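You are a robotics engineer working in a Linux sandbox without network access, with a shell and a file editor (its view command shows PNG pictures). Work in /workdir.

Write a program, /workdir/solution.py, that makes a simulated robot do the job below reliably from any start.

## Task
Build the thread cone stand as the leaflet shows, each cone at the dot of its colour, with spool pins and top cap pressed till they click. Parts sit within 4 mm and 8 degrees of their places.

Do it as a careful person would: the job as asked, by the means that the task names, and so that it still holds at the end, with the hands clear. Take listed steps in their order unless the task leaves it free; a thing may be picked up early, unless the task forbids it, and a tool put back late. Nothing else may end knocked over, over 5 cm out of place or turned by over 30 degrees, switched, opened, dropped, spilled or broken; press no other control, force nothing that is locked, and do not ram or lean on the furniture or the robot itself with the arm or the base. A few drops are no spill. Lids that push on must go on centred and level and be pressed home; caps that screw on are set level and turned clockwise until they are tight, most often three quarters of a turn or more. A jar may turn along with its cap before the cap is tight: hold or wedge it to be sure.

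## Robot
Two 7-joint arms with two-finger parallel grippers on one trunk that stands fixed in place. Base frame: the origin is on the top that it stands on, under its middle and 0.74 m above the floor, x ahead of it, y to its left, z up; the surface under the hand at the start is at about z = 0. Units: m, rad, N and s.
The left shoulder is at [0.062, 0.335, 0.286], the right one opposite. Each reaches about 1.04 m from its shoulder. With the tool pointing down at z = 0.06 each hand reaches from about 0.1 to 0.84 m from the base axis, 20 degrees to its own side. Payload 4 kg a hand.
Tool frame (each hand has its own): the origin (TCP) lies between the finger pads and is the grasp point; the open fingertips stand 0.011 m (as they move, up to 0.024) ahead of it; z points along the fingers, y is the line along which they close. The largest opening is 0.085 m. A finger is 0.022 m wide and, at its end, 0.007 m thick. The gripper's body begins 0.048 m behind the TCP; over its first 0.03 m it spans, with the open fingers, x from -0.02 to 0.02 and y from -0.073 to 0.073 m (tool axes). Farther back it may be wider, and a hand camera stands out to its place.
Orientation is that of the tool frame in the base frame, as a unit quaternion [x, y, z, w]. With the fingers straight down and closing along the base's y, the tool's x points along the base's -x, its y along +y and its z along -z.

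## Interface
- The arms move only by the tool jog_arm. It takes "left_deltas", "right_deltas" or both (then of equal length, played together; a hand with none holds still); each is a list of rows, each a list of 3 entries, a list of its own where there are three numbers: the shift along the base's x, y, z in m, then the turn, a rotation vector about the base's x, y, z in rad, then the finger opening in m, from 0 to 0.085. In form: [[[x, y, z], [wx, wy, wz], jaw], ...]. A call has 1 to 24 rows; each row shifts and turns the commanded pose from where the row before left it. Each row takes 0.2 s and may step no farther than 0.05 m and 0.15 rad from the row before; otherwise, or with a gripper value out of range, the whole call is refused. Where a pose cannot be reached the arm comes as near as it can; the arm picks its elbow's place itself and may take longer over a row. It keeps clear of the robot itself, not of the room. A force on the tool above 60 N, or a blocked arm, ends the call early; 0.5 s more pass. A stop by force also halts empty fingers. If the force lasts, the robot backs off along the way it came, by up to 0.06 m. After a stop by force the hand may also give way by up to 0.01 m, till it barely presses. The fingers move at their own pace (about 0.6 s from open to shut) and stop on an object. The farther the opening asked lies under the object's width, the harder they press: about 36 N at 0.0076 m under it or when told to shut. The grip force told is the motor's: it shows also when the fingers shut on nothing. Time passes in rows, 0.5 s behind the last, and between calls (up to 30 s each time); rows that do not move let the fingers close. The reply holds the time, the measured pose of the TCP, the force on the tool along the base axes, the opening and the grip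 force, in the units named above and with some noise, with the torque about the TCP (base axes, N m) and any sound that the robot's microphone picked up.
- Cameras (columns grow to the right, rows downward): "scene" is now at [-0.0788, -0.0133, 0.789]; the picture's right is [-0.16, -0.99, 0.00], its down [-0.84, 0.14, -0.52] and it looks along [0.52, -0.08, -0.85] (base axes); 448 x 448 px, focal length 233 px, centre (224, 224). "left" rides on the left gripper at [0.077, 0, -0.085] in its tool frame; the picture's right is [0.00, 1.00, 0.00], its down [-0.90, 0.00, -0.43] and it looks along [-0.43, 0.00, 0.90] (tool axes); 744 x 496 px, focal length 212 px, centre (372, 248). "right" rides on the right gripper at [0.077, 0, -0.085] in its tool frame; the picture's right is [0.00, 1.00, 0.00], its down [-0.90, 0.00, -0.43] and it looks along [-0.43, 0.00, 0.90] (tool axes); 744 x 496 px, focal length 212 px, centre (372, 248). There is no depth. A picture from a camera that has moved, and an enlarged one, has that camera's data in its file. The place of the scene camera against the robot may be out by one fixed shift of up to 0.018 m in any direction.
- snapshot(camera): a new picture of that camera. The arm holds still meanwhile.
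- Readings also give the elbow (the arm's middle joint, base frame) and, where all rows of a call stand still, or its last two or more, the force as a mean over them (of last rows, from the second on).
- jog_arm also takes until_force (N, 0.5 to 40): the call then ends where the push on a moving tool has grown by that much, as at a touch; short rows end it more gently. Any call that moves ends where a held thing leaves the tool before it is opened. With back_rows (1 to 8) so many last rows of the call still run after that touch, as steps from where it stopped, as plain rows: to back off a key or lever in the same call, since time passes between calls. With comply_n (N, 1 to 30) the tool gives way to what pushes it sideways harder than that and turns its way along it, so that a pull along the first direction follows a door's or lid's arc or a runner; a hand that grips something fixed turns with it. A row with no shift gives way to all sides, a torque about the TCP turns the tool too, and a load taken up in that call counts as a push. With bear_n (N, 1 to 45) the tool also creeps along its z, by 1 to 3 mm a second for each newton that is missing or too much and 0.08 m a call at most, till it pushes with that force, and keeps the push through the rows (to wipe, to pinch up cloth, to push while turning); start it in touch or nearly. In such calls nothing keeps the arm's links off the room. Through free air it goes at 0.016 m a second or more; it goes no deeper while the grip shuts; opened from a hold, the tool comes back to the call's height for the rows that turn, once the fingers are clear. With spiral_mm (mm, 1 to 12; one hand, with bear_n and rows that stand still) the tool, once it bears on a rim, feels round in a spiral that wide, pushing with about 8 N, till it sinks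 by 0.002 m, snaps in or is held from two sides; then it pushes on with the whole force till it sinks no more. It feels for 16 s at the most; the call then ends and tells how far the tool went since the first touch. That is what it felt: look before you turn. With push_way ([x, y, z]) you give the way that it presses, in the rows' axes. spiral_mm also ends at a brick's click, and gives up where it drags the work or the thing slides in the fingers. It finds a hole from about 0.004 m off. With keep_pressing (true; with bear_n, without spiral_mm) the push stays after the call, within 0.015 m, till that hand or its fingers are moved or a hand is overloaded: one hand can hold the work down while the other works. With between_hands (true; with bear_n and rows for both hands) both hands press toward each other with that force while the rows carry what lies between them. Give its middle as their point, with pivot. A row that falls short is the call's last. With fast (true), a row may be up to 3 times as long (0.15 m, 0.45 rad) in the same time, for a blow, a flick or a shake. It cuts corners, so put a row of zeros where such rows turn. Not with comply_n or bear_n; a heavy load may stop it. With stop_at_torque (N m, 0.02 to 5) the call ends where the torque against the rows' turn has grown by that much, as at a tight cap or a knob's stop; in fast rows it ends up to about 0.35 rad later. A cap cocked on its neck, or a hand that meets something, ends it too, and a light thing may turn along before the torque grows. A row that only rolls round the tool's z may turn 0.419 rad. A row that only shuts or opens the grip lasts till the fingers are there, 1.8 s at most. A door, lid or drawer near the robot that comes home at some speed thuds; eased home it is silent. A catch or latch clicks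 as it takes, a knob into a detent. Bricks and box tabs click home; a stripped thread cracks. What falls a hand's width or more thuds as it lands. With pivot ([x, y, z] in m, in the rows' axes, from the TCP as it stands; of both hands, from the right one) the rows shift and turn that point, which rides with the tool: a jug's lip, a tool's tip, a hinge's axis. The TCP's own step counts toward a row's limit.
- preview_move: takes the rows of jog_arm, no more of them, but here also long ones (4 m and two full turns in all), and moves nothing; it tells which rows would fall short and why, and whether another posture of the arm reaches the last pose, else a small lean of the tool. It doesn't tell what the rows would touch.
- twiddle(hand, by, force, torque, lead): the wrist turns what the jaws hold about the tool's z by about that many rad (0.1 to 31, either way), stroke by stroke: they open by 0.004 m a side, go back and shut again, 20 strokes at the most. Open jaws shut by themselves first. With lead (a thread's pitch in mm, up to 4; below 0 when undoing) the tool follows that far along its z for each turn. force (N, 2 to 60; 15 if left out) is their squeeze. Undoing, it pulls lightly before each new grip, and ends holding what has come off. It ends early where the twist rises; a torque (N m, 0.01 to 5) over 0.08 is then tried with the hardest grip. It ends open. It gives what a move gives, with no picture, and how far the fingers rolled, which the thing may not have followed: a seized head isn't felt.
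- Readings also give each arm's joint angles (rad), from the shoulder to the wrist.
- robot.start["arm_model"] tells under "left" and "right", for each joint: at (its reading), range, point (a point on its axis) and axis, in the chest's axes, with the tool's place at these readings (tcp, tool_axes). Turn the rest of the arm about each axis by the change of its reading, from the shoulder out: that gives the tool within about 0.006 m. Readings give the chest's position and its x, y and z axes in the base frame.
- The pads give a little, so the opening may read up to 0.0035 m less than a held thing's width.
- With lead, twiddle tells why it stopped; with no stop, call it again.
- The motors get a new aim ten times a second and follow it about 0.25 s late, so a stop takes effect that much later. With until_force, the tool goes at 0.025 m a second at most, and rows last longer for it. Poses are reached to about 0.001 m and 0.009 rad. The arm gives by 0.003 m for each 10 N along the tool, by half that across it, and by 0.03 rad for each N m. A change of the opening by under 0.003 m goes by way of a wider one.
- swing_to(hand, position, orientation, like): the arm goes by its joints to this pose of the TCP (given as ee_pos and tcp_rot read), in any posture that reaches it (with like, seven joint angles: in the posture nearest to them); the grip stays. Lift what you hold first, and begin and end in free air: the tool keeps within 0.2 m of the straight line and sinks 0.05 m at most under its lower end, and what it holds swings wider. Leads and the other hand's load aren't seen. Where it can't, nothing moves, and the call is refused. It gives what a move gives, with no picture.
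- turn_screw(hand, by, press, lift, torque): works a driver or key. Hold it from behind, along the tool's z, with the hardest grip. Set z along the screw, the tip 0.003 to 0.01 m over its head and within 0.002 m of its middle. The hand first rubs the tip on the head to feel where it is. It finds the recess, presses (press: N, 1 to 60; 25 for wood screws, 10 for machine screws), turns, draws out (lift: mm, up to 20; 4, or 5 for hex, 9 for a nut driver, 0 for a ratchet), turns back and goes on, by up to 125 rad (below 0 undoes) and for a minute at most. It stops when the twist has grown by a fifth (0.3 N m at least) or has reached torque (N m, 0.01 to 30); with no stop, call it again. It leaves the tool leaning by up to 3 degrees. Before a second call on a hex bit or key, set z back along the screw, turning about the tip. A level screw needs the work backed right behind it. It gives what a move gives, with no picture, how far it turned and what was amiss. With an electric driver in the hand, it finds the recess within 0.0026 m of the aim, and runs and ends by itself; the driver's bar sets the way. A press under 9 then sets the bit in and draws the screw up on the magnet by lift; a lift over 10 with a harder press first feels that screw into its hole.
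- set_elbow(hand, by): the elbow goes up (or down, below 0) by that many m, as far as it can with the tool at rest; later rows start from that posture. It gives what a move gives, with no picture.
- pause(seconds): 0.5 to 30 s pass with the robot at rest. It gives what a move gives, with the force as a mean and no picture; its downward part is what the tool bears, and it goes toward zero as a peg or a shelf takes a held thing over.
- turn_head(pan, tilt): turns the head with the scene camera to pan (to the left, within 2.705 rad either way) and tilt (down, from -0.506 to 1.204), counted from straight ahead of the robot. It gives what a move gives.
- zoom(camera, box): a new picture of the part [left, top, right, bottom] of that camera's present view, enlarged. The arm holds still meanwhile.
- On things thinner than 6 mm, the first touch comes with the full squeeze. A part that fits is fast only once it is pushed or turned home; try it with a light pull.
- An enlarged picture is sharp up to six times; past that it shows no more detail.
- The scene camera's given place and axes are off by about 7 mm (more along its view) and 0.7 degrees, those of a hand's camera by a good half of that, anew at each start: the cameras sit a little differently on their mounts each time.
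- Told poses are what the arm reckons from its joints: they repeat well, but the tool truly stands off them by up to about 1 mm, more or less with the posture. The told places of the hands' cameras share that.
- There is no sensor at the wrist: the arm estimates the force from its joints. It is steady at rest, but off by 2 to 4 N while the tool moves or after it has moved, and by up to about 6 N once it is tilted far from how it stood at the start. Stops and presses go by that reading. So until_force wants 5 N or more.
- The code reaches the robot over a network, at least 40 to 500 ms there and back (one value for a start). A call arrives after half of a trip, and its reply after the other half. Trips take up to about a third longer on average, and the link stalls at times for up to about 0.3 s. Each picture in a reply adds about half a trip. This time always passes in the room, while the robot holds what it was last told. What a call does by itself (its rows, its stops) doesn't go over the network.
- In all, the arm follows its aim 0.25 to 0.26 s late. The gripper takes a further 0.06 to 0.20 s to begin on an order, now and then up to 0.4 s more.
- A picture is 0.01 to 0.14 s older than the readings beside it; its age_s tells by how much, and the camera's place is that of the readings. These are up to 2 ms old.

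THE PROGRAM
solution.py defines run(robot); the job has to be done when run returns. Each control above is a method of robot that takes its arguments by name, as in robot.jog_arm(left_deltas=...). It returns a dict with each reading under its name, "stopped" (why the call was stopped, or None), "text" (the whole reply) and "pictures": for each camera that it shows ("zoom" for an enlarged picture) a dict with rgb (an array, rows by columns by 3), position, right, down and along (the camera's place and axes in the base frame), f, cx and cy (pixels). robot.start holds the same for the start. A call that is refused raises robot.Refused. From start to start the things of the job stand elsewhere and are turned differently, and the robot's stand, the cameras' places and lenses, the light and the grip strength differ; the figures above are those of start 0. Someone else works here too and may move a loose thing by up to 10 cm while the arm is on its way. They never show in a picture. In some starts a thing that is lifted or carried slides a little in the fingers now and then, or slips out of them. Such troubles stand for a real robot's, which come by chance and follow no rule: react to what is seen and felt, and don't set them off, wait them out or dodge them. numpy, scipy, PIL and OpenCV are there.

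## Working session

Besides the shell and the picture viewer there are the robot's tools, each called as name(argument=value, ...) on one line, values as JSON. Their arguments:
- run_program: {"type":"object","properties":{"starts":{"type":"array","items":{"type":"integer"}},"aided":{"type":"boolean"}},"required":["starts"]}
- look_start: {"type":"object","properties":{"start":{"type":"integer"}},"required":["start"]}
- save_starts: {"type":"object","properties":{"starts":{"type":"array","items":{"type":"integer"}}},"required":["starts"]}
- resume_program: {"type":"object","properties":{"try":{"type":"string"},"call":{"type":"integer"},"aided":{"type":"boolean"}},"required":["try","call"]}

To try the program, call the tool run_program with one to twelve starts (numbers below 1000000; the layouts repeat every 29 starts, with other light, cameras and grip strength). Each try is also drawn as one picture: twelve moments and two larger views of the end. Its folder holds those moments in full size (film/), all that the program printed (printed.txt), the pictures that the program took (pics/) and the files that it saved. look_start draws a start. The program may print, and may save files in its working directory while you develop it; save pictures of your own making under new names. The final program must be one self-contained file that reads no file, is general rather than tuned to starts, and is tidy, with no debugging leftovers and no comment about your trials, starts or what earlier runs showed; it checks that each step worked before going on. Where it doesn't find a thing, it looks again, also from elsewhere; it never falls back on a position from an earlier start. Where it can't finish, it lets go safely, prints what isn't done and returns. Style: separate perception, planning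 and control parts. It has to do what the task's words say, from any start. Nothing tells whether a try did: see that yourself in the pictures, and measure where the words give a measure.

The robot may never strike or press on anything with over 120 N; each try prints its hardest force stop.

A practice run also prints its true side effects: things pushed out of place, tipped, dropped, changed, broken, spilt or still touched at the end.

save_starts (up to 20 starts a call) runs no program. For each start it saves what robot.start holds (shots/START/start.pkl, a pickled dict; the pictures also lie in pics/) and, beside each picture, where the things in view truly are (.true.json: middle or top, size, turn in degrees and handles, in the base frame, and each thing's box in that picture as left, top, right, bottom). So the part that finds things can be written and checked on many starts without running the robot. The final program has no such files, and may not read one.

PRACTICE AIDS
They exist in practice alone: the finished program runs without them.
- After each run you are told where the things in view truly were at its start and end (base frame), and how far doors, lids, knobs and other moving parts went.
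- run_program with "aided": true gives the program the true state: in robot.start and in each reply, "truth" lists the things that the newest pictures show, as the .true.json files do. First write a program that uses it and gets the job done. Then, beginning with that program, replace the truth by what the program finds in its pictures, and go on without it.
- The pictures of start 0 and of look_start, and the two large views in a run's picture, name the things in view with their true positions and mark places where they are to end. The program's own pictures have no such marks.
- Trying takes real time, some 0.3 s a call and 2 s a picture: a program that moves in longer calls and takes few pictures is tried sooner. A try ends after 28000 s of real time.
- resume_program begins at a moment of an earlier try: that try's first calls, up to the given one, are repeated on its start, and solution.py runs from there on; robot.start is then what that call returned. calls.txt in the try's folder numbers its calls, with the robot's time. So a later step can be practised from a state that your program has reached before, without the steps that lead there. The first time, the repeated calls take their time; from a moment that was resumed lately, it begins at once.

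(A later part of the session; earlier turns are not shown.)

```bash
cd /workdir && wc -l src/*.py && cat dev/build.sh && cat src/a_head.py src/b_geometry.py src/c_shapes.py
```

```text
   19 src/a_head.py
  246 src/b_geometry.py
  142 src/c_shapes.py
  177 src/d_fit.py
  113 src/e_colour.py
  124 src/f_parts.py
  235 src/g_bench.py
  107 src/h_chain.py
  247 src/i_plan.py
  127 src/m_control.py
  415 src/p_job.py
 1952 total
#!/bin/bash
# usage: [WATCH=seconds] build.sh [extra files...]   (with extra files a watchdog is added)
cd /workdir; cat src/[a-y]_*.py "$@" > solution.py
if [ $# -gt 0 ]; then echo -e "\nWATCH=${WATCH:-3000}" >> solution.py; cat dev/watchdog.py >> solution.py; fi
python3 -c "import ast;ast.parse(open('solution.py').read())"
"""Builds the thread cone stand of the leaflet.

The file has five parts: geometry (poses, solids, the parts' shapes), perception (pictures to
poses), planning (reach, clearance, choice of grasps), control (the arms) and the job itself.
Lengths are in metres and angles in radians; poses are in the base frame unless named otherwise.
"""
import contextlib
import functools
import itertools
from collections import namedtuple
from dataclasses import dataclass

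import cv2
import numpy as np
from scipy.ndimage import maximum_filter1d
from scipy.optimize import least_squares
from scipy.spatial import ConvexHull
from scipy.spatial.transform import Rotation

# ======================================================================================
# Geometry
# ======================================================================================

X, Y, Z = np.eye(3)


def unit(v):
    return np.asarray(v, float) / np.maximum(np.linalg.norm(v, axis=-1, keepdims=True), 1e-12)


def rot(rotvec):
    return Rotation.from_rotvec(rotvec).as_matrix()


def rotvec_of(matrix):
    return Rotation.from_matrix(matrix).as_rotvec()


def angle_of(matrix):
    return np.arccos(np.clip((np.trace(matrix, axis1=-2, axis2=-1) - 1) / 2, -1, 1))


def rot_between(a, b):
    """The least rotation that takes the unit vector a to the unit vector b."""
    axis = np.cross(a, b)
    return rot(unit(axis) * np.arctan2(np.linalg.norm(axis), a @ b))


def wrap(angle, period=2 * np.pi):
    return (angle + period / 2) % period - period / 2


def compass(count, span=2 * np.pi):
    return np.arange(count) * span / count


class Pose:
    """A place p and an orientation R, whose columns are the frame's axes; or an array of them."""

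    def __init__(self, p=(0, 0, 0), R=np.eye(3)):
        p, R = np.asarray(p, float), np.asarray(R, float)
        batch = np.broadcast_shapes(p.shape[:-1], R.shape[:-2])
        self.p, self.R = np.broadcast_to(p, batch + (3,)), np.broadcast_to(R, batch + (3, 3))

    def __matmul__(self, other):
        return Pose(self.p + (self.R @ other.p[..., None])[..., 0], self.R @ other.R)

    def __getitem__(self, index):
        return Pose(self.p[index], self.R[index])

    def __iter__(self):
        return (self[i] for i in range(len(self.p)))

    def flat(self):
        return Pose(self.p.reshape(-1, 3), self.R.reshape(-1, 3, 3))

    def inverse(self):
        back = self.R.swapaxes(-1, -2)
        return Pose(-(back @ self.p[..., None])[..., 0], back)

    def to_world(self, points):
        return np.asarray(points) @ self.R.swapaxes(-1, -2) + (self.p[..., None, :] if self.p.ndim > 1 else self.p)

    def to_local(self, points):
        return (np.asarray(points) - self.p) @ self.R

    def shifted(self, by):
        return Pose(self.p + by, self.R)

    def at_height(self, z):
        return self.shifted(np.multiply.outer(z - self.p[..., 2], Z))

    def turned_about(self, point, turn):
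        return Pose(point + turn @ (self.p - point), turn @ self.R)

    @property
    def axis(self):
        return self.R[..., 2]

    @property
    def tilt(self):
        return np.arccos(np.clip(self.R[..., 2, 2], -1, 1))

    @property
    def yaw(self):
        return np.arctan2(self.R[..., 1, 0], self.R[..., 0, 0])


def stack(poses):
    poses = [pose.flat() for pose in poses]
    return Pose(np.concatenate([pose.p for pose in poses]), np.concatenate([pose.R for pose in poses]))


def upright(p, yaw=0.0):
    return Pose(p, rot(np.multiply.outer(yaw, Z)))


def circle(radius, z, count=24, centre=(0, 0)):
    a = compass(count)
    return np.c_[centre[0] + radius * np.cos(a), centre[1] + radius * np.sin(a), np.full(count, z)]


def rectangle(hx, hy, z, centre=(0, 0)):
    return np.array([[centre[0] + sx * hx, centre[1] + sy * hy, z]
                     for sx, sy in ((-1, -1), (1, -1), (1, 1), (-1, 1))])


def outline(corners):
    """The sides of a closed polygon, as pairs of end points."""
    return list(zip(corners, np.roll(corners, -1, axis=0)))


class Solid:
    """A convex body, with the straight edges, rims and cone walls that show in a picture."""

    def __init__(self, corners, lines=(), rings=(), walls=()):
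        self.corners = np.asarray(corners, float)
        hull = ConvexHull(self.corners)
        self.planes, self.triangles = np.unique(hull.equations.round(7), axis=0), self.corners[hull.simplices]
        self.lines, self.rings, self.walls = list(lines), list(rings), list(walls)

    def distance(self, points):
        """A lower bound of each point's distance from the body; below 0 inside it."""
        return (points @ self.planes[:, :3].T + self.planes[:, 3]).max(axis=-1)

    def hides(self, points, eye, skin):
        """Whether the body, grown by skin, lies between each point and the eye."""
        start = points @ self.planes[:, :3].T + self.planes[:, 3] - skin
        slope = (eye - points) @ self.planes[:, :3].T
        cross = -start / np.where(np.abs(slope) < 1e-12, 1e-12, slope)
        enter = np.where(slope < 0, cross, 0).max(axis=-1).clip(0)
        leave = np.where(slope >= 0, cross, 1).min(axis=-1).clip(None, 1)
        return enter < leave

    def surface(self, spacing):
        """Points spread over the surface; corners come first."""
        count = int(np.ptp(self.corners, axis=0).max() / spacing * 1.5) + 1
        shares = np.array([(i, j, count - i - j) for i in range(count + 1) for j in range(count + 1 - i)]) / count
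        points = np.r_[self.corners, (shares @ self.triangles).reshape(-1, 3)]
        return points[np.unique(np.rint(points / spacing), axis=0, return_index=True)[1]]


def block(hx, hy, z0, z1, centre=(0, 0)):
    low, high = rectangle(hx, hy, z0, centre), rectangle(hx, hy, z1, centre)
    return Solid(np.r_[low, high], lines=outline(low) + outline(high) + list(zip(low, high)))


def turned(profile, rims=(0, -1), count=24):
    """A convex body of revolution from (radius, z) pairs; rims lists the ones with a sharp edge."""
    return Solid(np.concatenate([circle(r, z, count) for r, z in profile]),
                 rings=[(*profile[i], 0, 0) for i in rims], walls=list(zip(profile, profile[1:])))


def prism(half_x, profile):
    return Solid([(x, y, z) for x in (-half_x, half_x) for y, z in profile])


def rod(a, b, radius):
    """A thick straight piece with rounded ends."""
    ball = np.concatenate([circle(0.7, -0.7, 4), circle(1, 0, 8), circle(0.7, 0.7, 4), [Z, -Z]]) * radius
    return Solid(np.r_[ball + a, ball + b])


class Shape:
    """A rigid thing: solids and marks (circles and lines on their faces), z up from its foot."""

    def __init__(self, solids, rings=(), lines=()):
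        self.solids = solids
        self.rings = [r for s in solids for r in s.rings] + list(rings)
        self.lines = [line for s in solids for line in s.lines] + list(lines)
        self.walls = [w for s in solids for w in s.walls]
        self.corners = np.concatenate([s.corners for s in solids])
        self.height = self.corners[:, 2].max()
        self.middle = Z * self.height / 2
        self.radius = np.linalg.norm(self.corners - self.middle, axis=1).max()

    def surface(self):
        return np.concatenate([s.surface(0.005) for s in self.solids])

    def edges(self, eye, spacing):
        """Points along the edges that show from the eye (own frame), and their directions."""
        lines = list(self.lines)
        for (r0, z0), (r1, z1) in self.walls:
            cosine = (r0 + (r1 - r0) * (eye[2] - z0) / (z1 - z0)) / max(np.hypot(*eye[:2]), 1e-9)
            if abs(cosine) < 1:
                for a in np.arctan2(eye[1], eye[0]) + np.array([-1, 1]) * np.arccos(cosine):
                    out = np.array([np.cos(a), np.sin(a), 0])
                    lines.append((r0 * out + z0 * Z, r1 * out + z1 * Z))
        points, directions = [], []
        for a, b in lines:
            count = int(np.clip(np.linalg.norm(b - a) / spacing, 2, 40))
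            points.append(a + np.outer((np.arange(count) + 0.7) / (count + 0.4), b - a))
            directions.append(np.tile(unit(b - a), (count, 1)))
        for r, z, x, y in self.rings:
            ring = circle(r, z, int(np.clip(2 * np.pi * r / spacing, 12, 90)), (x, y))
            points.append(ring)
            directions.append(np.cross(Z, ring - [x, y, z]) / r)
        points, directions = np.concatenate(points), np.concatenate(directions)
        shown = ~self.hides(points, eye, -0.00005)
        return points[shown], directions[shown]

    def hides(self, points, eye, skin):
        return np.any([s.hides(points, eye, skin) for s in self.solids], axis=0)

    def distance(self, points):
        return np.min([s.distance(points) for s in self.solids], axis=0)


class Relief:
    """The height of what stands on each spot of the table; bodies are (shape, pose) pairs."""

    CORNER, EXTENT = np.array([-0.3, -1.0]), np.array([1.6, 2.0])

    def __init__(self, bodies, margin, floor=0.0):
        self.cell = max(0.0015, margin / 4)
        self.heights = np.full((self.EXTENT / self.cell).astype(int), floor + margin, np.float32)
        for shape, pose in bodies:
            for solid in shape.solids:
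                self._raise(solid, pose, margin)

    def _index(self, points):
        return np.rint((points[..., :2] - self.CORNER) / self.cell).astype(int).clip(0, np.add(self.heights.shape, -1))

    def _raise(self, solid, pose, margin):
        corners = pose.to_world(solid.corners)
        low, high = self._index(corners.min(axis=0) - margin), self._index(corners.max(axis=0) + margin) + 1
        x, y = (self.CORNER[i] + self.cell * np.arange(low[i], high[i]) for i in (0, 1))
        normals = solid.planes[:, :3] @ pose.R.T
        rise = np.where(np.abs(normals[:, 2]) < 1e-6, 1e-6, normals[:, 2])
        z = (margin - solid.planes[:, 3] + normals @ pose.p
             - x[:, None, None] * normals[:, 0] - y[:, None] * normals[:, 1]) / rise
        top = np.minimum(z[..., rise > 0].min(axis=-1), corners[:, 2].max() + margin)
        patch = self.heights[low[0]:high[0], low[1]:high[1]]
        np.maximum(patch, np.where(top > z[..., rise < 0].max(axis=-1), top, 0), out=patch)

    def under(self, points):
        index = self._index(points)
        return self.heights[index[..., 0], index[..., 1]]

    def lack(self, points):
        """How far each set of points must rise to be clear; below 0 where it is."""
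        return (self.under(points) - points[..., 2]).max(axis=-1)


COLOURS = ("yellow", "red", "green", "blue")

# The project board, a pink mat with a rack: x runs along the rack, y points to the leaflet.
MAT_TOP = 0.006
MAT_HALF = (0.336, 0.195)
RACK_Y = 0.095
PIN_SLOTS, MAST_SLOTS = (-0.125, -0.075, 0.075, 0.125), (-0.025, 0.025)
PIN_SLOT_FLOOR = 0.013
BOARD = Shape([block(*MAT_HALF, 0, MAT_TOP)]
              + [block(half, 0.018, MAT_TOP - 0.001, 0.0265, (side * x, RACK_Y))
                 for half, x in ((0.02, 0.025), (0.046, 0.097)) for side in (-1, 1)])
LEAFLET = Shape([prism(0.215, [(0.2, 0), (0.352, 0.27), (0.365, 0.27), (0.4, 0)])])

# The table round the board, and the wall that it stands against.
TABLE_LOW, TABLE_HIGH = np.array([-0.7, -0.45]), np.array([0.57, 0.4])
WALL_Y = 0.425
WALL = Shape([block(1.3, 0.2, 0, 1.4, (0, WALL_Y + 0.2))])

# The base plate: its origin is under the mast socket, x runs along the row of holes and y points
# away from the coloured dots.
PLATE_TOP, SOCKET_TOP = 0.018, 0.044
HOLES_X = (-0.118, -0.048, 0.048, 0.118)
DOTS_Y, DOT_RADIUS = -0.039, 0.006
PLATE = Shape([block(0.155, 0.044, 0, PLATE_TOP, (0, -0.004)), block(0.012, 0.012, PLATE_TOP - 0.001, SOCKET_TOP)],
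              rings=[(r, PLATE_TOP, x, y) for x in HOLES_X for r, y in ((0.003, 0), (DOT_RADIUS, DOTS_Y))],
              lines=outline(rectangle(0.0063, 0.0063, SOCKET_TOP)))

BAR_SOLIDS = [block(0.132, 0.008, 0.0001, 0.0099), block(0.012, 0.011, 0, 0.01)]
BAR_EYELETS = [(r, z, x, 0) for x in HOLES_X for r in (0.0027, 0.0056) for z in (0, 0.01)]
BAR_WITH_PEG = Shape(BAR_SOLIDS + [turned([(0.003, 0.009), (0.003, 0.0173), (0.0019, 0.0187)], rims=(2,))],
                     rings=BAR_EYELETS)


@dataclass(eq=False)
class Kind:
    """A sort of part.

    The fingers may hold it between the heights of zone and aim at the height grip, where it is
    width thick. It looks the same in so many turns round its axis, and upside down if two_ended;
    on its side its axis dips by slope. Slim parts do not stand by themselves. The first solid of
    its shape is of the material.
    """
    name: str
    shape: Shape
    material: str
    width: float
    grip: float
    zone: tuple
    turns: int = 24
    two_ended: bool = False
    slope: float = 0.0
    slim: bool = False

    @property
    def round(self):
        return self.turns > 4

    def symmetries(self):
        turns = upright(np.zeros(3), compass(self.turns))
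        return stack([turns] + [turns @ Pose(Z * self.shape.height, rot(np.pi * Y))] * self.two_ended)


PIN = Kind("spool pin", Shape([turned([(0.0045, 0.012), (0.0045, 0.0718), (0.003, 0.075)], rims=(0, 2)),
                               turned([(0.003, 0), (0.003, 0.013)], rims=(0,))]),
           "steel", 0.009, 0.063, (0.04, 0.072), slim=True)
HOLDER = Kind("cone holder", Shape([turned([(0.0201, 0), (0.01655, 0.034)])],
                                   rings=[(0.0049, z, 0, 0) for z in (0, 0.034)]),
              "grey", 0.04, 0.019, (0.004, 0.034), slope=0.104)
CONE_SHAPE = Shape([turned([(0.0262, 0.0069), (0.0295, 0.0126), (0.0215, 0.0957), (0.019, 0.099)], rims=(1, 3)),
                    turned([(0.025, 0), (0.0129, 0.112)])], rings=[(0.0099, 0.112, 0, 0)])
CONES = {colour: Kind(colour + " cone", CONE_SHAPE, colour, 0.048, 0.083, (0.05, 0.096), slope=0.096)
         for colour in COLOURS}
LOWER_MAST = Kind("lower mast", Shape([block(0.006, 0.006, 0, 0.105)]),
                  "steel", 0.012, 0.093, (0.06, 0.105), turns=4, two_ended=True, slim=True)
JOINER = Kind("mast joiner", Shape([block(0.01, 0.01, 0, 0.048)],
                                   lines=outline(rectangle(0.0064, 0.0064, 0)) + outline(rectangle(0.0064, 0.0064, 0.048))),
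              "black", 0.02, 0.034, (0.012, 0.048), turns=4, two_ended=True)
UPPER_MAST = Kind("upper mast", Shape([block(0.006, 0.006, 0, 0.0843), block(0.0042, 0.0042, 0.084, 0.0935),
                                       turned([(0.003, 0.093), (0.003, 0.1016), (0.0019, 0.103)], rims=(2,))]),
                  "steel", 0.012, 0.071, (0.04, 0.084), turns=4, slim=True)
BAR = Kind("guide bar", Shape(BAR_SOLIDS, rings=BAR_EYELETS,
                              lines=outline(rectangle(0.0045, 0.0045, 0)) + outline(rectangle(0.0045, 0.0045, 0.01))),
           "black", 0.022, 0.005, (0, 0.01), turns=2, two_ended=True)
CAP = Kind("top cap", Shape([turned([(0.011, 0), (0.011, 0.016), (0.01, 0.018), (0.007, 0.02)], rims=(0, 1))],
                            rings=[(0.0032, 0, 0, 0)]),
           "brass", 0.022, 0.010, (0.001, 0.016))
LOOSE_PARTS = [HOLDER] * 4 + list(CONES.values()) + [JOINER, BAR, CAP]
TALLEST = 0.125

# One step of the leaflet: the part's foot ends at (x, 0, z) in the plate's frame, after sliding
# down by entry; on is the step whose part takes it up, or None for the plate itself.
Step = namedtuple("Step", "kind x z entry on clicks", defaults=(None, False))


def leaflet_steps(dot_colours):
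    pins = [Step(PIN, x, 0.006, 0.012, clicks=True) for x in HOLES_X]
    holders = [Step(HOLDER, pin.x, PLATE_TOP, 0.063, pin) for pin in pins]
    cones = [Step(CONES[colour], pin.x, PLATE_TOP, 0.063, pin) for pin, colour in zip(pins, dot_colours)]
    lower = Step(LOWER_MAST, 0, PLATE_TOP, 0.026)
    joiner = Step(JOINER, 0, 0.101, 0.022, lower)
    upper = Step(UPPER_MAST, 0, 0.127, 0.022, joiner)
    bar = Step(BAR, 0, 0.2115, 0.0185, upper)
    cap = Step(CAP, 0, 0.2215, 0.0087, bar, clicks=True)
    return pins + holders + cones + [lower, joiner, upper, bar, cap]


# The robot's own head post and arm columns.
POST = Shape([turned([(0.046, 0), (0.046, 0.08)], count=12), block(0.078, 0.028, 0.07, 0.115),
              rod([0, 0, 0.1], [-0.08, 0, 0.72], 0.025)])
COLUMNS = Shape([rod([0.06, y, 0], [0.06, y, 0.3], 0.055) for y in (-0.333, 0.333)])


def fingertip_reach(opening):
    """How far the fingertips stand ahead of the TCP."""
    return np.sqrt(0.057 ** 2 - (opening / 2 - 0.006) ** 2) - 0.0328


@functools.lru_cache(maxsize=None)
def finger_shape(millimetres):
    """The pads, their links and the palm in the tool frame, at an opening."""
    gap, tip = millimetres / 2000, fingertip_reach(millimetres / 1000)
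    pad = [(gap, tip), (gap + 0.0075, tip), (gap + 0.014, tip - 0.008), (gap + 0.014, tip - 0.0375), (gap, tip - 0.0375)]
    links = [(gap, tip - 0.037), (gap + 0.016, tip - 0.036), (gap + 0.033, tip - 0.046),
             (0.064 + gap / 4, -0.09), (0, -0.1), (0, -0.048)]
    return Shape([prism(half, [(side * y, z) for y, z in profile])
                  for half, profile in ((0.011, pad), (0.019, links)) for side in (-1, 1)])


WRIST = Shape([turned([(0.045, -0.3), (0.038, -0.22), (0.038, -0.098)], count=12),
               block(0.03, 0.017, -0.12, -0.082, (0.07, 0)), block(0.014, 0.025, -0.122, -0.082, (-0.043, 0)),
               block(0.024, 0.047, -0.17, -0.136, (0.058, 0))])


@functools.lru_cache(maxsize=None)
def hand_points(*openings):
    """Points on the hand in the tool frame, with the fingers at each of the openings (mm)."""
    fingers = [solid.surface(0.007 if i < 2 else 0.014)
               for opening in openings for i, solid in enumerate(finger_shape(opening).solids)]
    return np.concatenate(fingers + [solid.surface(0.02) for solid in WRIST.solids])
```

```bash
cd /workdir && cat src/d_fit.py src/e_colour.py src/f_parts.py
```

```text
# ======================================================================================
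# Perception
# ======================================================================================

class View:
    """One picture with its camera; screens are (shape, pose) pairs that stand in its way."""

    def __init__(self, picture, mount=Pose(), screens=()):
        axes = np.array([picture["right"], picture["down"], picture["along"]], float).T
        self.told = Pose(picture["position"], Rotation.from_matrix(axes).as_matrix())
        self.pose = self.told @ mount
        self.f = float(picture["f"])
        self.centre = np.array([picture["cx"], picture["cy"]]) - 0.5
        self.rgb = np.asarray(picture["rgb"], np.uint8)
        self.size = np.array(self.rgb.shape[1::-1])
        self.screens = list(screens)
        self.tone = np.log(cv2.GaussianBlur(self.rgb.astype(np.float32), (0, 0), 0.8) + 25)
        self.masks = {}

    def project(self, points):
        q = self.pose.to_local(points)
        return self.centre + self.f * q[..., :2] / np.maximum(q[..., 2:], 1e-3)

    def on_level(self, pixels, z):
        """Where the pixels' rays meet the level plane at height z."""
        flat = (np.asarray(pixels, float) - self.centre) / self.f
        rays = np.concatenate([flat, np.ones_like(flat[..., :1])], axis=-1) @ self.pose.R.T
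        return self.pose.p + rays * (z - self.pose.p[2]) / np.minimum(rays[..., 2:], -1e-3)

    def scale(self, point):
        """Pixels per metre at a point."""
        return self.f / np.maximum(self.pose.to_local(point)[..., 2], 0.02)

    def shows(self, points, screens=(), margin=3):
        """Which points are inside the picture and behind no screen."""
        pixels = self.project(points)
        inside = ((pixels > margin) & (pixels < self.size - margin)).all(axis=1)
        return inside & in_sight(points, self.pose.p, [*self.screens, *screens])

    def blind(self):
        """The pixels in which a screen hides the table."""
        grid = np.stack(np.meshgrid(*(np.arange(4, n, 8) for n in self.size)), axis=-1)
        hidden = ~in_sight(self.on_level(grid.reshape(-1, 2), 0.03), self.pose.p, self.screens)
        hidden = cv2.dilate(hidden.reshape(grid.shape[:2]).astype(np.uint8), np.ones((2, 2), np.uint8))
        return cv2.resize(hidden, tuple(self.size.tolist()), interpolation=cv2.INTER_NEAREST) > 0


def in_sight(points, eye, screens):
    """Which points no screen hides from the eye."""
    free = np.ones(len(points), bool)
    for shape, pose in screens:
        rays, middle = unit(points - eye), pose.to_world(shape.middle) - eye
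        near = free & (np.linalg.norm(np.cross(rays, middle), axis=1) < shape.radius)
        if near.any():
            free[near] = ~shape.hides(pose.to_local(points[near]), pose.to_local(eye), 0.0)
    return free


class EdgeSearch:
    """The colour steps that one view has across the edges of a shape at an expected pose."""

    def __init__(self, view, shape, pose, pivot, reach, screens):
        scale = view.scale(pose.to_world(shape.middle))
        local, along = shape.edges(pose.to_local(view.pose.p), max(6 / scale, shape.radius / 40))
        points, along = pose.to_world(local), along @ pose.R.T
        pixels = view.project(points)
        tangent = (view.project(points + 1e-4 * along) - pixels) / (1e-4 * scale)
        length = np.linalg.norm(tangent, axis=1)
        keep = view.shows(points, screens, 5) & (length > 0.12)
        self.total, self.scale = len(points), scale
        self.points, self.pixels = points[keep], pixels[keep]
        tangent = tangent[keep] / length[keep, None]
        self.normal = tangent[:, ::-1] * [1, -1]
        shifts = np.array([((view.project(self.points + 1e-5 * axis) - self.pixels) * self.normal).sum(axis=1)
                           for axis in np.eye(3)]).T / 1e-5
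        self.jacobian = np.c_[shifts, np.cross(self.points - pivot, shifts)]
        self.half = int(np.clip(reach * scale, 4, 110)) + 3
        self.steps = self._steps(view, tangent) if keep.any() else np.zeros((0, 2 * self.half + 1))

    def _steps(self, view, tangent):
        offsets = np.arange(-self.half - 3, self.half + 4)
        line = self.pixels[:, None] + offsets[None, :, None] * self.normal[:, None]
        profile = np.mean([cv2.remap(view.tone, (line + side * tangent[:, None]).astype(np.float32), None,
                                     cv2.INTER_LINEAR, borderMode=cv2.BORDER_REPLICATE)
                           for side in (-2, 0, 2)], axis=0)
        step = (profile[:, 4:-2] - profile[:, 2:-4] + 0.5 * (profile[:, 5:-1] - profile[:, 1:-5])) / 1.5
        grey = step.mean(axis=2, keepdims=True)
        return np.sqrt(grey[..., 0] ** 2 + 2 * ((step - grey) ** 2).sum(axis=2))

    def peaks(self):
        """For each edge point and whole offset: the strength (0 to 1) and true offset of a step."""
        before, here, after = self.steps[:, :-2], self.steps[:, 1:-1], self.steps[:, 2:]
        strength = np.where((here > before) & (here >= after), here ** 2 / (here ** 2 + 0.07 ** 2), 0)
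        fraction = (after - before) / np.maximum(2 * (2 * here - before - after), 1e-9)
        return strength, np.arange(1 - self.half, self.half) + fraction.clip(-0.5, 0.5)


# A fitted pose; shown is the share of its edges in view, support the share of those that the
# pictures bear out.
Fit = namedtuple("Fit", "pose support shown")


def search_offset(searches, basis, rng):
    """The change of pose, in units of its prior, that brings most edges onto colour steps."""
    best = np.zeros((1, basis.shape[1]))
    peaks = [s.peaks()[0].astype(np.float32) for s in searches]
    gains = [s.jacobian @ basis for s in searches]
    for spread, count, kept in ((1.0, 1500, 30), (0.3, 900, 15), (0.1, 600, 8), (0.04, 400, 1)):
        trials = best[rng.integers(len(best), size=count)] + spread * rng.normal(size=(count, best.shape[1]))
        trials = np.r_[best, trials]
        score = -0.004 * sum(map(len, peaks)) * (trials ** 2).sum(axis=1)
        for search, strength, gain in zip(searches, peaks, gains):
            width = max(1.2, 0.2 * spread * np.median(np.linalg.norm(gain, axis=1)))
            near = strength.copy()
            for k in range(1, min(int(2.5 * width) + 1, strength.shape[1])):
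                weight = np.exp(-0.5 * (k / width) ** 2)
                near[:, k:] = np.maximum(near[:, k:], weight * strength[:, :-k])
                near[:, :-k] = np.maximum(near[:, :-k], weight * strength[:, k:])
            near = np.pad(near, ((0, 0), (1, 1)))
            index = np.rint(trials @ gain.T + search.half).astype(int).clip(0, near.shape[1] - 1)
            score += near[np.arange(len(near)), index].sum(axis=1)
        best = trials[np.argsort(-score)[:kept]]
    return best[0]


def settle_offset(searches, basis, offset, noise):
    """Weighted least squares on the nearest colour steps; offset is the change made so far."""
    change = np.zeros_like(offset)
    peaks = [s.peaks() for s in searches]
    for width in (2.5, 1.5, 1.2):
        normal, rhs, held = np.eye(len(offset)), -offset.copy(), 0.0
        for search, (strength, place) in zip(searches, peaks):
            gain = search.jacobian @ basis
            blur = max(width, 0.00012 * width * search.scale)
            match = strength * np.exp(-0.5 * ((place - (gain @ change)[:, None]) / blur) ** 2)
            rows, nearest = np.arange(len(match)), match.argmax(axis=1)
            weight = match[rows, nearest] / (0.4 ** 2 + (noise * search.scale) ** 2) * min(1, 25 / len(rows))
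            normal += gain.T @ (gain * weight[:, None])
            rhs += gain.T @ (weight * place[rows, nearest])
            held += match[rows, nearest].sum()
        change = np.linalg.solve(normal, rhs)
    return change, held


def fit_shape(shape, pose, views, spread, axes=np.eye(3), pivot=None, screens=(), noise=0.0001):
    """Fits a shape's edges to the views, starting from pose.

    spread is how far it may be off: three shifts along the axes, three turns about them through
    the pivot. What has a spread of 0 is held fixed.
    """
    spread = np.asarray(spread, float)
    pivot = pose.to_world(shape.middle) if pivot is None else pivot
    basis = (np.kron(np.eye(2), axes) * spread)[:, spread > 0]
    offset = np.zeros(basis.shape[1])
    reach = 2.5 * max(spread[:3].max(), spread[3:].max() * shape.radius)
    rng = np.random.default_rng(0)

    def moved():
        change = basis @ offset
        return pose.turned_about(pivot, rot(change[3:])).shifted(change[:3]), pivot + change[:3]

    for stage in range(5):
        searches = [EdgeSearch(v, shape, *moved(), reach if stage == 0 else 0.001, screens) for v in views]
        total = sum(s.total for s in searches)
        searches = [s for s in searches if len(s.points) >= 6]
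        if not searches:
            return Fit(pose, 0.0, 0.0)
        if stage == 0:
            offset = search_offset(searches, basis, rng)
        else:
            change, held = settle_offset(searches, basis, offset, noise)
            offset = offset + change
    count = sum(len(s.points) for s in searches)
    return Fit(moved()[0], held / count, count / total)


def mat_colour(rgb):
    """The pink mat's colour in a picture, or None where too little of it shows."""
    colour = cv2.blur(rgb, (3, 3))[::2, ::2].astype(np.float32) + 4
    red, green, blue = np.log(colour).transpose(2, 0, 1)
    magenta = red + blue - 2 * green
    pink = (magenta > 0.2) & (magenta < 0.52) & (red - blue > 0) & (red - blue < 0.47) & (colour[..., 0] > 55)
    pink = cv2.erode(pink.astype(np.uint8), np.ones((3, 3), np.uint8)) > 0
    if pink.mean() < 0.01:
        return None
    colour = colour[pink]
    light = colour.sum(axis=1)
    return np.median(colour[light >= np.percentile(light, 40)], axis=0)


def colour_masks(view, reference):
    """Sorts the pixels by material; colours count relative to the mat's, which cancels the cast."""
    tone = np.log((cv2.GaussianBlur(view.rgb.astype(np.float32), (0, 0), 0.8) + 4) / reference)
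    light, red, blue = tone.mean(axis=2), tone[..., 0] - tone[..., 1], tone[..., 2] - tone[..., 1]
    neutral = (red > -0.42) & (red < -0.11) & (np.abs(blue) < 0.13)
    return {
        "mat": (np.abs(red) < 0.13) & (np.abs(blue) < 0.11) & (light > -0.7),
        "yellow": (blue < -0.58) & (np.abs(red + 0.03) < 0.14),
        "red": (red > 0.3) & (blue > -0.22),
        "green": (red < -0.48) & (blue < -0.2),
        "blue": (red < -0.25) & (blue > 0.2),
        "brass": (blue < -0.42) & (red > -0.23) & (red < 0.4) & (light > -1.3),
        "grey": neutral & (blue - red > 0.12) & (light > -0.85) & (light < 0.12),
        "black": (light < -0.5) & (red > -0.5) & (red < 0) & (np.abs(blue) < 0.2),
        "steel": neutral,
    }


def seen_area(view, pixel, area, z):
    """The level area at height z that so many pixels cover."""
    middle, right, below = view.on_level(pixel + np.array([[0, 0], [1, 0], [0, 1]]), z)
    return area * abs(np.cross(right - middle, below - middle)[2])


def find_dots(view, colour):
    """The places of the patches that have the colour and the size of a dot on the plate."""
    top = MAT_TOP + PLATE_TOP
    _, _, stats, centres = cv2.connectedComponentsWithStats(view.masks[colour].astype(np.uint8))
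    return [view.on_level(centre, top) for centre, area in zip(centres[1:], stats[1:, cv2.CC_STAT_AREA])
            if area >= 4 and 0.3 < seen_area(view, centre, area, top) / (np.pi * DOT_RADIUS ** 2) < 2.6][:12]


def find_plate(view):
    """The plate's pose and the colours of its dots in the order of HOLES_X, or None."""
    best = None
    for row in map(np.array, itertools.product(*(find_dots(view, colour) for colour in COLOURS))):
        middle = row.mean(axis=0)
        along = unit(row[np.linalg.norm(row - middle, axis=1).argmax()] - middle)
        order = np.argsort((row - middle) @ along)
        if np.abs(row[order] - middle - np.outer(HOLES_X, along)).max() > 0.008:
            continue
        for sign in (1, -1):
            pose = upright(middle - PLATE_TOP * Z, np.arctan2(sign * along[1], sign * along[0]))
            pose = pose.shifted(-DOTS_Y * pose.R[:, 1])
            fit = fit_shape(PLATE, pose, [view], [0.004, 0.004, 0.005, 0, 0, 0.01])
            if fit.support > 0.35 and (best is None or fit.support > best[0].support):
                best = fit, [COLOURS[i] for i in order[::sign]]
    return best and (best[0].pose.at_height(MAT_TOP), best[1])


def find_board(view, plate):
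    """The pose of the board that the plate stands on, from the outline of its mat, or None."""
    mat = cv2.morphologyEx((view.masks["mat"] & ~view.blind).astype(np.uint8), cv2.MORPH_OPEN, np.ones((3, 3)))
    spots = view.on_level(np.argwhere(mat)[:, ::-1], MAT_TOP)
    spots = spots[np.linalg.norm(spots - plate.p, axis=1) < 0.6]
    if len(spots) < 500:
        return None
    best = None
    for yaw in plate.yaw + np.linspace(-0.3, 0.3, 13):
        local, middle, count = upright(plate.p, yaw).to_local(spots), np.zeros(3), 0
        for axis, half in enumerate(MAT_HALF):
            shifts = np.arange(-0.15, 0.15, 0.004)
            ordered = np.sort(local[:, axis])
            inside = np.searchsorted(ordered, shifts + half) - np.searchsorted(ordered, shifts - half)
            middle[axis], count = shifts[inside > 0.997 * inside.max()].mean(), count + inside.max()
        if best is None or count > best[0]:
            best = count, (upright(plate.p, yaw) @ Pose(middle)).at_height(0)
    fit = fit_shape(BOARD, best[1], [view], [0.012, 0.012, 0.008, 0.01, 0.01, 0.03], screens=[(PLATE, plate)])
    return fit.pose if fit.support > 0.2 else None


def calibrate(views, plate):
    """A hand camera's true place on its mount and the plate's pose, from views of the plate."""
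    marks = np.array([(x, y, PLATE_TOP) for x in HOLES_X for y in (0, DOTS_Y)])
    seen = []
    for view in views:
        fit = fit_shape(PLATE, plate, [view], [0.005, 0.005, 0.005, 0.005, 0.005, 0.02])
        fit = fit_shape(PLATE, fit.pose, [view], [0.001, 0.001, 0.001, 0.01, 0.01, 0.005])
        if fit.support > 0.4 and fit.shown > 0.5:
            seen.append((view, view.project(fit.pose.to_world(marks))))
    if len(seen) < 3:
        return None

    def poses(x):
        return Pose(x[:3], rot(x[3:6])), upright(plate.p + [x[6], x[7], 0], plate.yaw + x[8])

    def misfit(x):
        mount, base = poses(x)
        slack = x[9:].reshape(-1, 6)
        errors = [x[:3] / 0.004, x[3:6] / 0.008, (slack / ([0.0003] * 3 + [0.0008] * 3)).ravel()]
        for (view, pixels), give in zip(seen, slack):
            q = (view.told @ mount @ Pose(give[:3], rot(give[3:]))).to_local(base.to_world(marks))
            errors.append((view.centre + view.f * q[:, :2] / q[:, 2:] - pixels).ravel() / 0.2)
        return np.concatenate(errors)

    solution = least_squares(misfit, np.zeros(9 + 6 * len(seen)), x_scale=0.001)
    return poses(solution.x) if solution.cost < 60 * len(seen) else None


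@functools.lru_cache(maxsize=None)
def attitudes(kind):
    """The orientations in which a part may rest on a level top, standing ones first."""
    step = min(0.4, 0.6 * kind.width / kind.shape.radius)

    def all_round(span):
        return upright(np.zeros(3), compass(int(np.ceil(span / step)), span))

    ways = [all_round(2 * np.pi / kind.turns)]
    if kind is not BAR:
        ways.append(all_round(np.pi if kind.two_ended else 2 * np.pi) @ Pose(R=rot(Y * (np.pi / 2 + kind.slope))))
    if kind in (HOLDER, CAP):
        ways.append(Pose(R=rot(np.pi * Y)))
    return stack(ways).R


def resting(shape, turn, middle, ground):
    """The pose of a shape that is let down onto the ground with its middle over a spot."""
    pose = Pose(middle - turn @ shape.middle, turn)
    return pose.shifted(np.multiply.outer(ground.lack(pose.to_world(shape.surface)), Z))


def ways_to_rest(shape, pose, ground):
    """Poses near the given one, each with how far its tilt may be off: level, and tipped over an edge."""
    middle = pose.to_world(shape.middle)
    level = resting(shape, pose.R, middle, ground)
    if np.ptp(ground.under(np.concatenate([level.to_world(shape.corners) + 0.003 * d for d in (X, -X, Y, -Y)]))) < 0.002:
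        return [(level, 0.004)]
    most = min(0.3, 0.008 / np.ptp(level.to_world(shape.corners)[:, :2], axis=0).max() * 2.5)
    ways = [(level, 0.02)]
    for angle in (0.4 * most, 0.8 * most):
        tipped = resting(shape, rot(circle(angle, 0, 16)) @ pose.R, middle, ground)
        ways.append((tipped[tipped.to_world([shape.middle])[:, 0, 2].argmin()], 0.2 * most))
    return ways


def match_colour(view, kind, pose, reach):
    """How well the part's colour fills its outline and ends there, 1 at best, and the pose, moved by
    up to reach, at which it does."""
    middle = pose.to_world(kind.shape.middle)
    scale = view.scale(middle)
    shrink = min(1.0, (14 if reach else 28) / (scale * kind.width))
    corners = view.project(pose.to_world(kind.shape.solids[0].corners)) * shrink
    rim, slack = int(np.ceil(0.22 * kind.width * scale * shrink)), int(reach * scale * shrink)
    origin = np.floor(corners.min(axis=0)) - rim - 1
    size = (corners.max(axis=0) - origin).astype(int) + rim + 3
    if size.max() > 600:
        return 0.0, pose
    inside = np.zeros(size[::-1], np.float32)
    cv2.fillConvexPoly(inside, cv2.convexHull(np.rint((corners - origin) * 16).astype(np.int32)), 1, shift=4)
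    border = cv2.dilate(inside, cv2.getStructuringElement(cv2.MORPH_ELLIPSE, (2 * rim + 1,) * 2)) - inside
    patch = cv2.warpAffine(colour_evidence(view, kind.material), np.c_[np.eye(2) * shrink, slack - origin],
                           tuple((size + 2 * slack).tolist()), borderValue=0.5)
    scores = cv2.matchTemplate(patch, inside / inside.sum() - border / border.sum(), cv2.TM_CCORR)
    _, score, _, place = cv2.minMaxLoc(scores)
    moved = view.on_level(view.project(middle) + (np.array(place) - slack) / shrink, middle[2])
    return score, pose.shifted(moved - middle)


def colour_evidence(view, material):
    return np.where(view.blind, 0.5, view.masks[material]).astype(np.float32)


def colour_patches(view, kind, wanted):
    """The middle pixels of the part-sized patches of its colour, at places that wanted lets pass."""
    pixels = np.argwhere((view.masks[kind.material] & ~view.blind)[::3, ::3])[:, ::-1] * 3
    spots = view.on_level(pixels, MAT_TOP + min(kind.shape.height / 2, kind.width))
    keep = wanted(spots) & (view.scale(spots) * kind.width > 6)
    pixels, spots = pixels[keep], spots[keep]
    for _ in range(150):
        if not len(spots):
            break
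        near = np.linalg.norm(spots - spots[0], axis=1) < 2.2 * kind.shape.radius
        middle = spots[near].mean(axis=0)
        near = np.linalg.norm(spots - middle, axis=1) < 1.4 * kind.shape.radius
        if 9 * near.sum() > 0.25 * (view.scale(middle) * kind.width) ** 2:
            yield pixels[near].mean(axis=0)
        near[0] = True
        pixels, spots = pixels[~near], spots[~near]


# A part as one view has it: the rating is 1 at best, and scale is the view's in pixels per metre.
Sighting = namedtuple("Sighting", "pose rating scale")


def fit_part(view, kind, guesses, ground, screens):
    """The best sighting that the guessed poses lead to."""
    best = Sighting(guesses[0], 0.0, 0.0)
    for guess in guesses:
        pixel = view.project(guess.to_world(kind.shape.middle))
        for pose, tilt in ways_to_rest(kind.shape, guess, ground):
            middle = pose.to_world(kind.shape.middle)
            pose, scale = pose.shifted(view.on_level(pixel, middle[2]) - middle), view.scale(middle)
            shift = 0.0012 + 0.03 * kind.width + 1 / scale
            spin = 0 if kind.round and abs(pose.axis[2]) > 0.8 else min(0.12, 0.2 * kind.width / kind.shape.radius)
            fit = fit_shape(kind.shape, pose, [view], [shift, shift, 0.0006 + 0.02 * tilt, tilt, tilt, spin],
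                            screens=screens)
            rating = (fit.support * min(1, fit.shown / 0.5) + match_colour(view, kind, fit.pose, 0)[0]) / 2
            rating -= 0.03 * (pose.tilt > 0.8) + 0.015 * (tilt > 0.03)
            if rating > best.rating:
                best = Sighting(fit.pose, rating, scale)
    return best


def sight_parts(view, kind, ground, screens, wanted, tries=3):
    """The sightings of a kind of part that lies loose in the view."""
    sightings = []
    for pixel in colour_patches(view, kind, wanted):
        spot = view.on_level(pixel, MAT_TOP + kind.width / 2)
        matches = []
        for turn in attitudes(kind):
            height = ground.under(spot) - ((kind.shape.corners - kind.shape.middle) @ turn[2]).min()
            pose = Pose(view.on_level(pixel, height) - turn @ kind.shape.middle, turn)
            matches.append(match_colour(view, kind, pose, 0.7 * kind.shape.radius))
        order = sorted(range(len(matches)), key=lambda i: -matches[i][0])
        if matches[order[0]][0] > 0.3:
            chosen = order[:tries] + [0] * (kind.round and not kind.slim and 0 not in order[:tries])
            sighting = fit_part(view, kind, [matches[i][1] for i in chosen], ground, screens)
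            if sighting.rating > 0.38 and wanted(sighting.pose.to_world([kind.shape.middle]))[0]:
                sightings.append(sighting)
    return sightings
```

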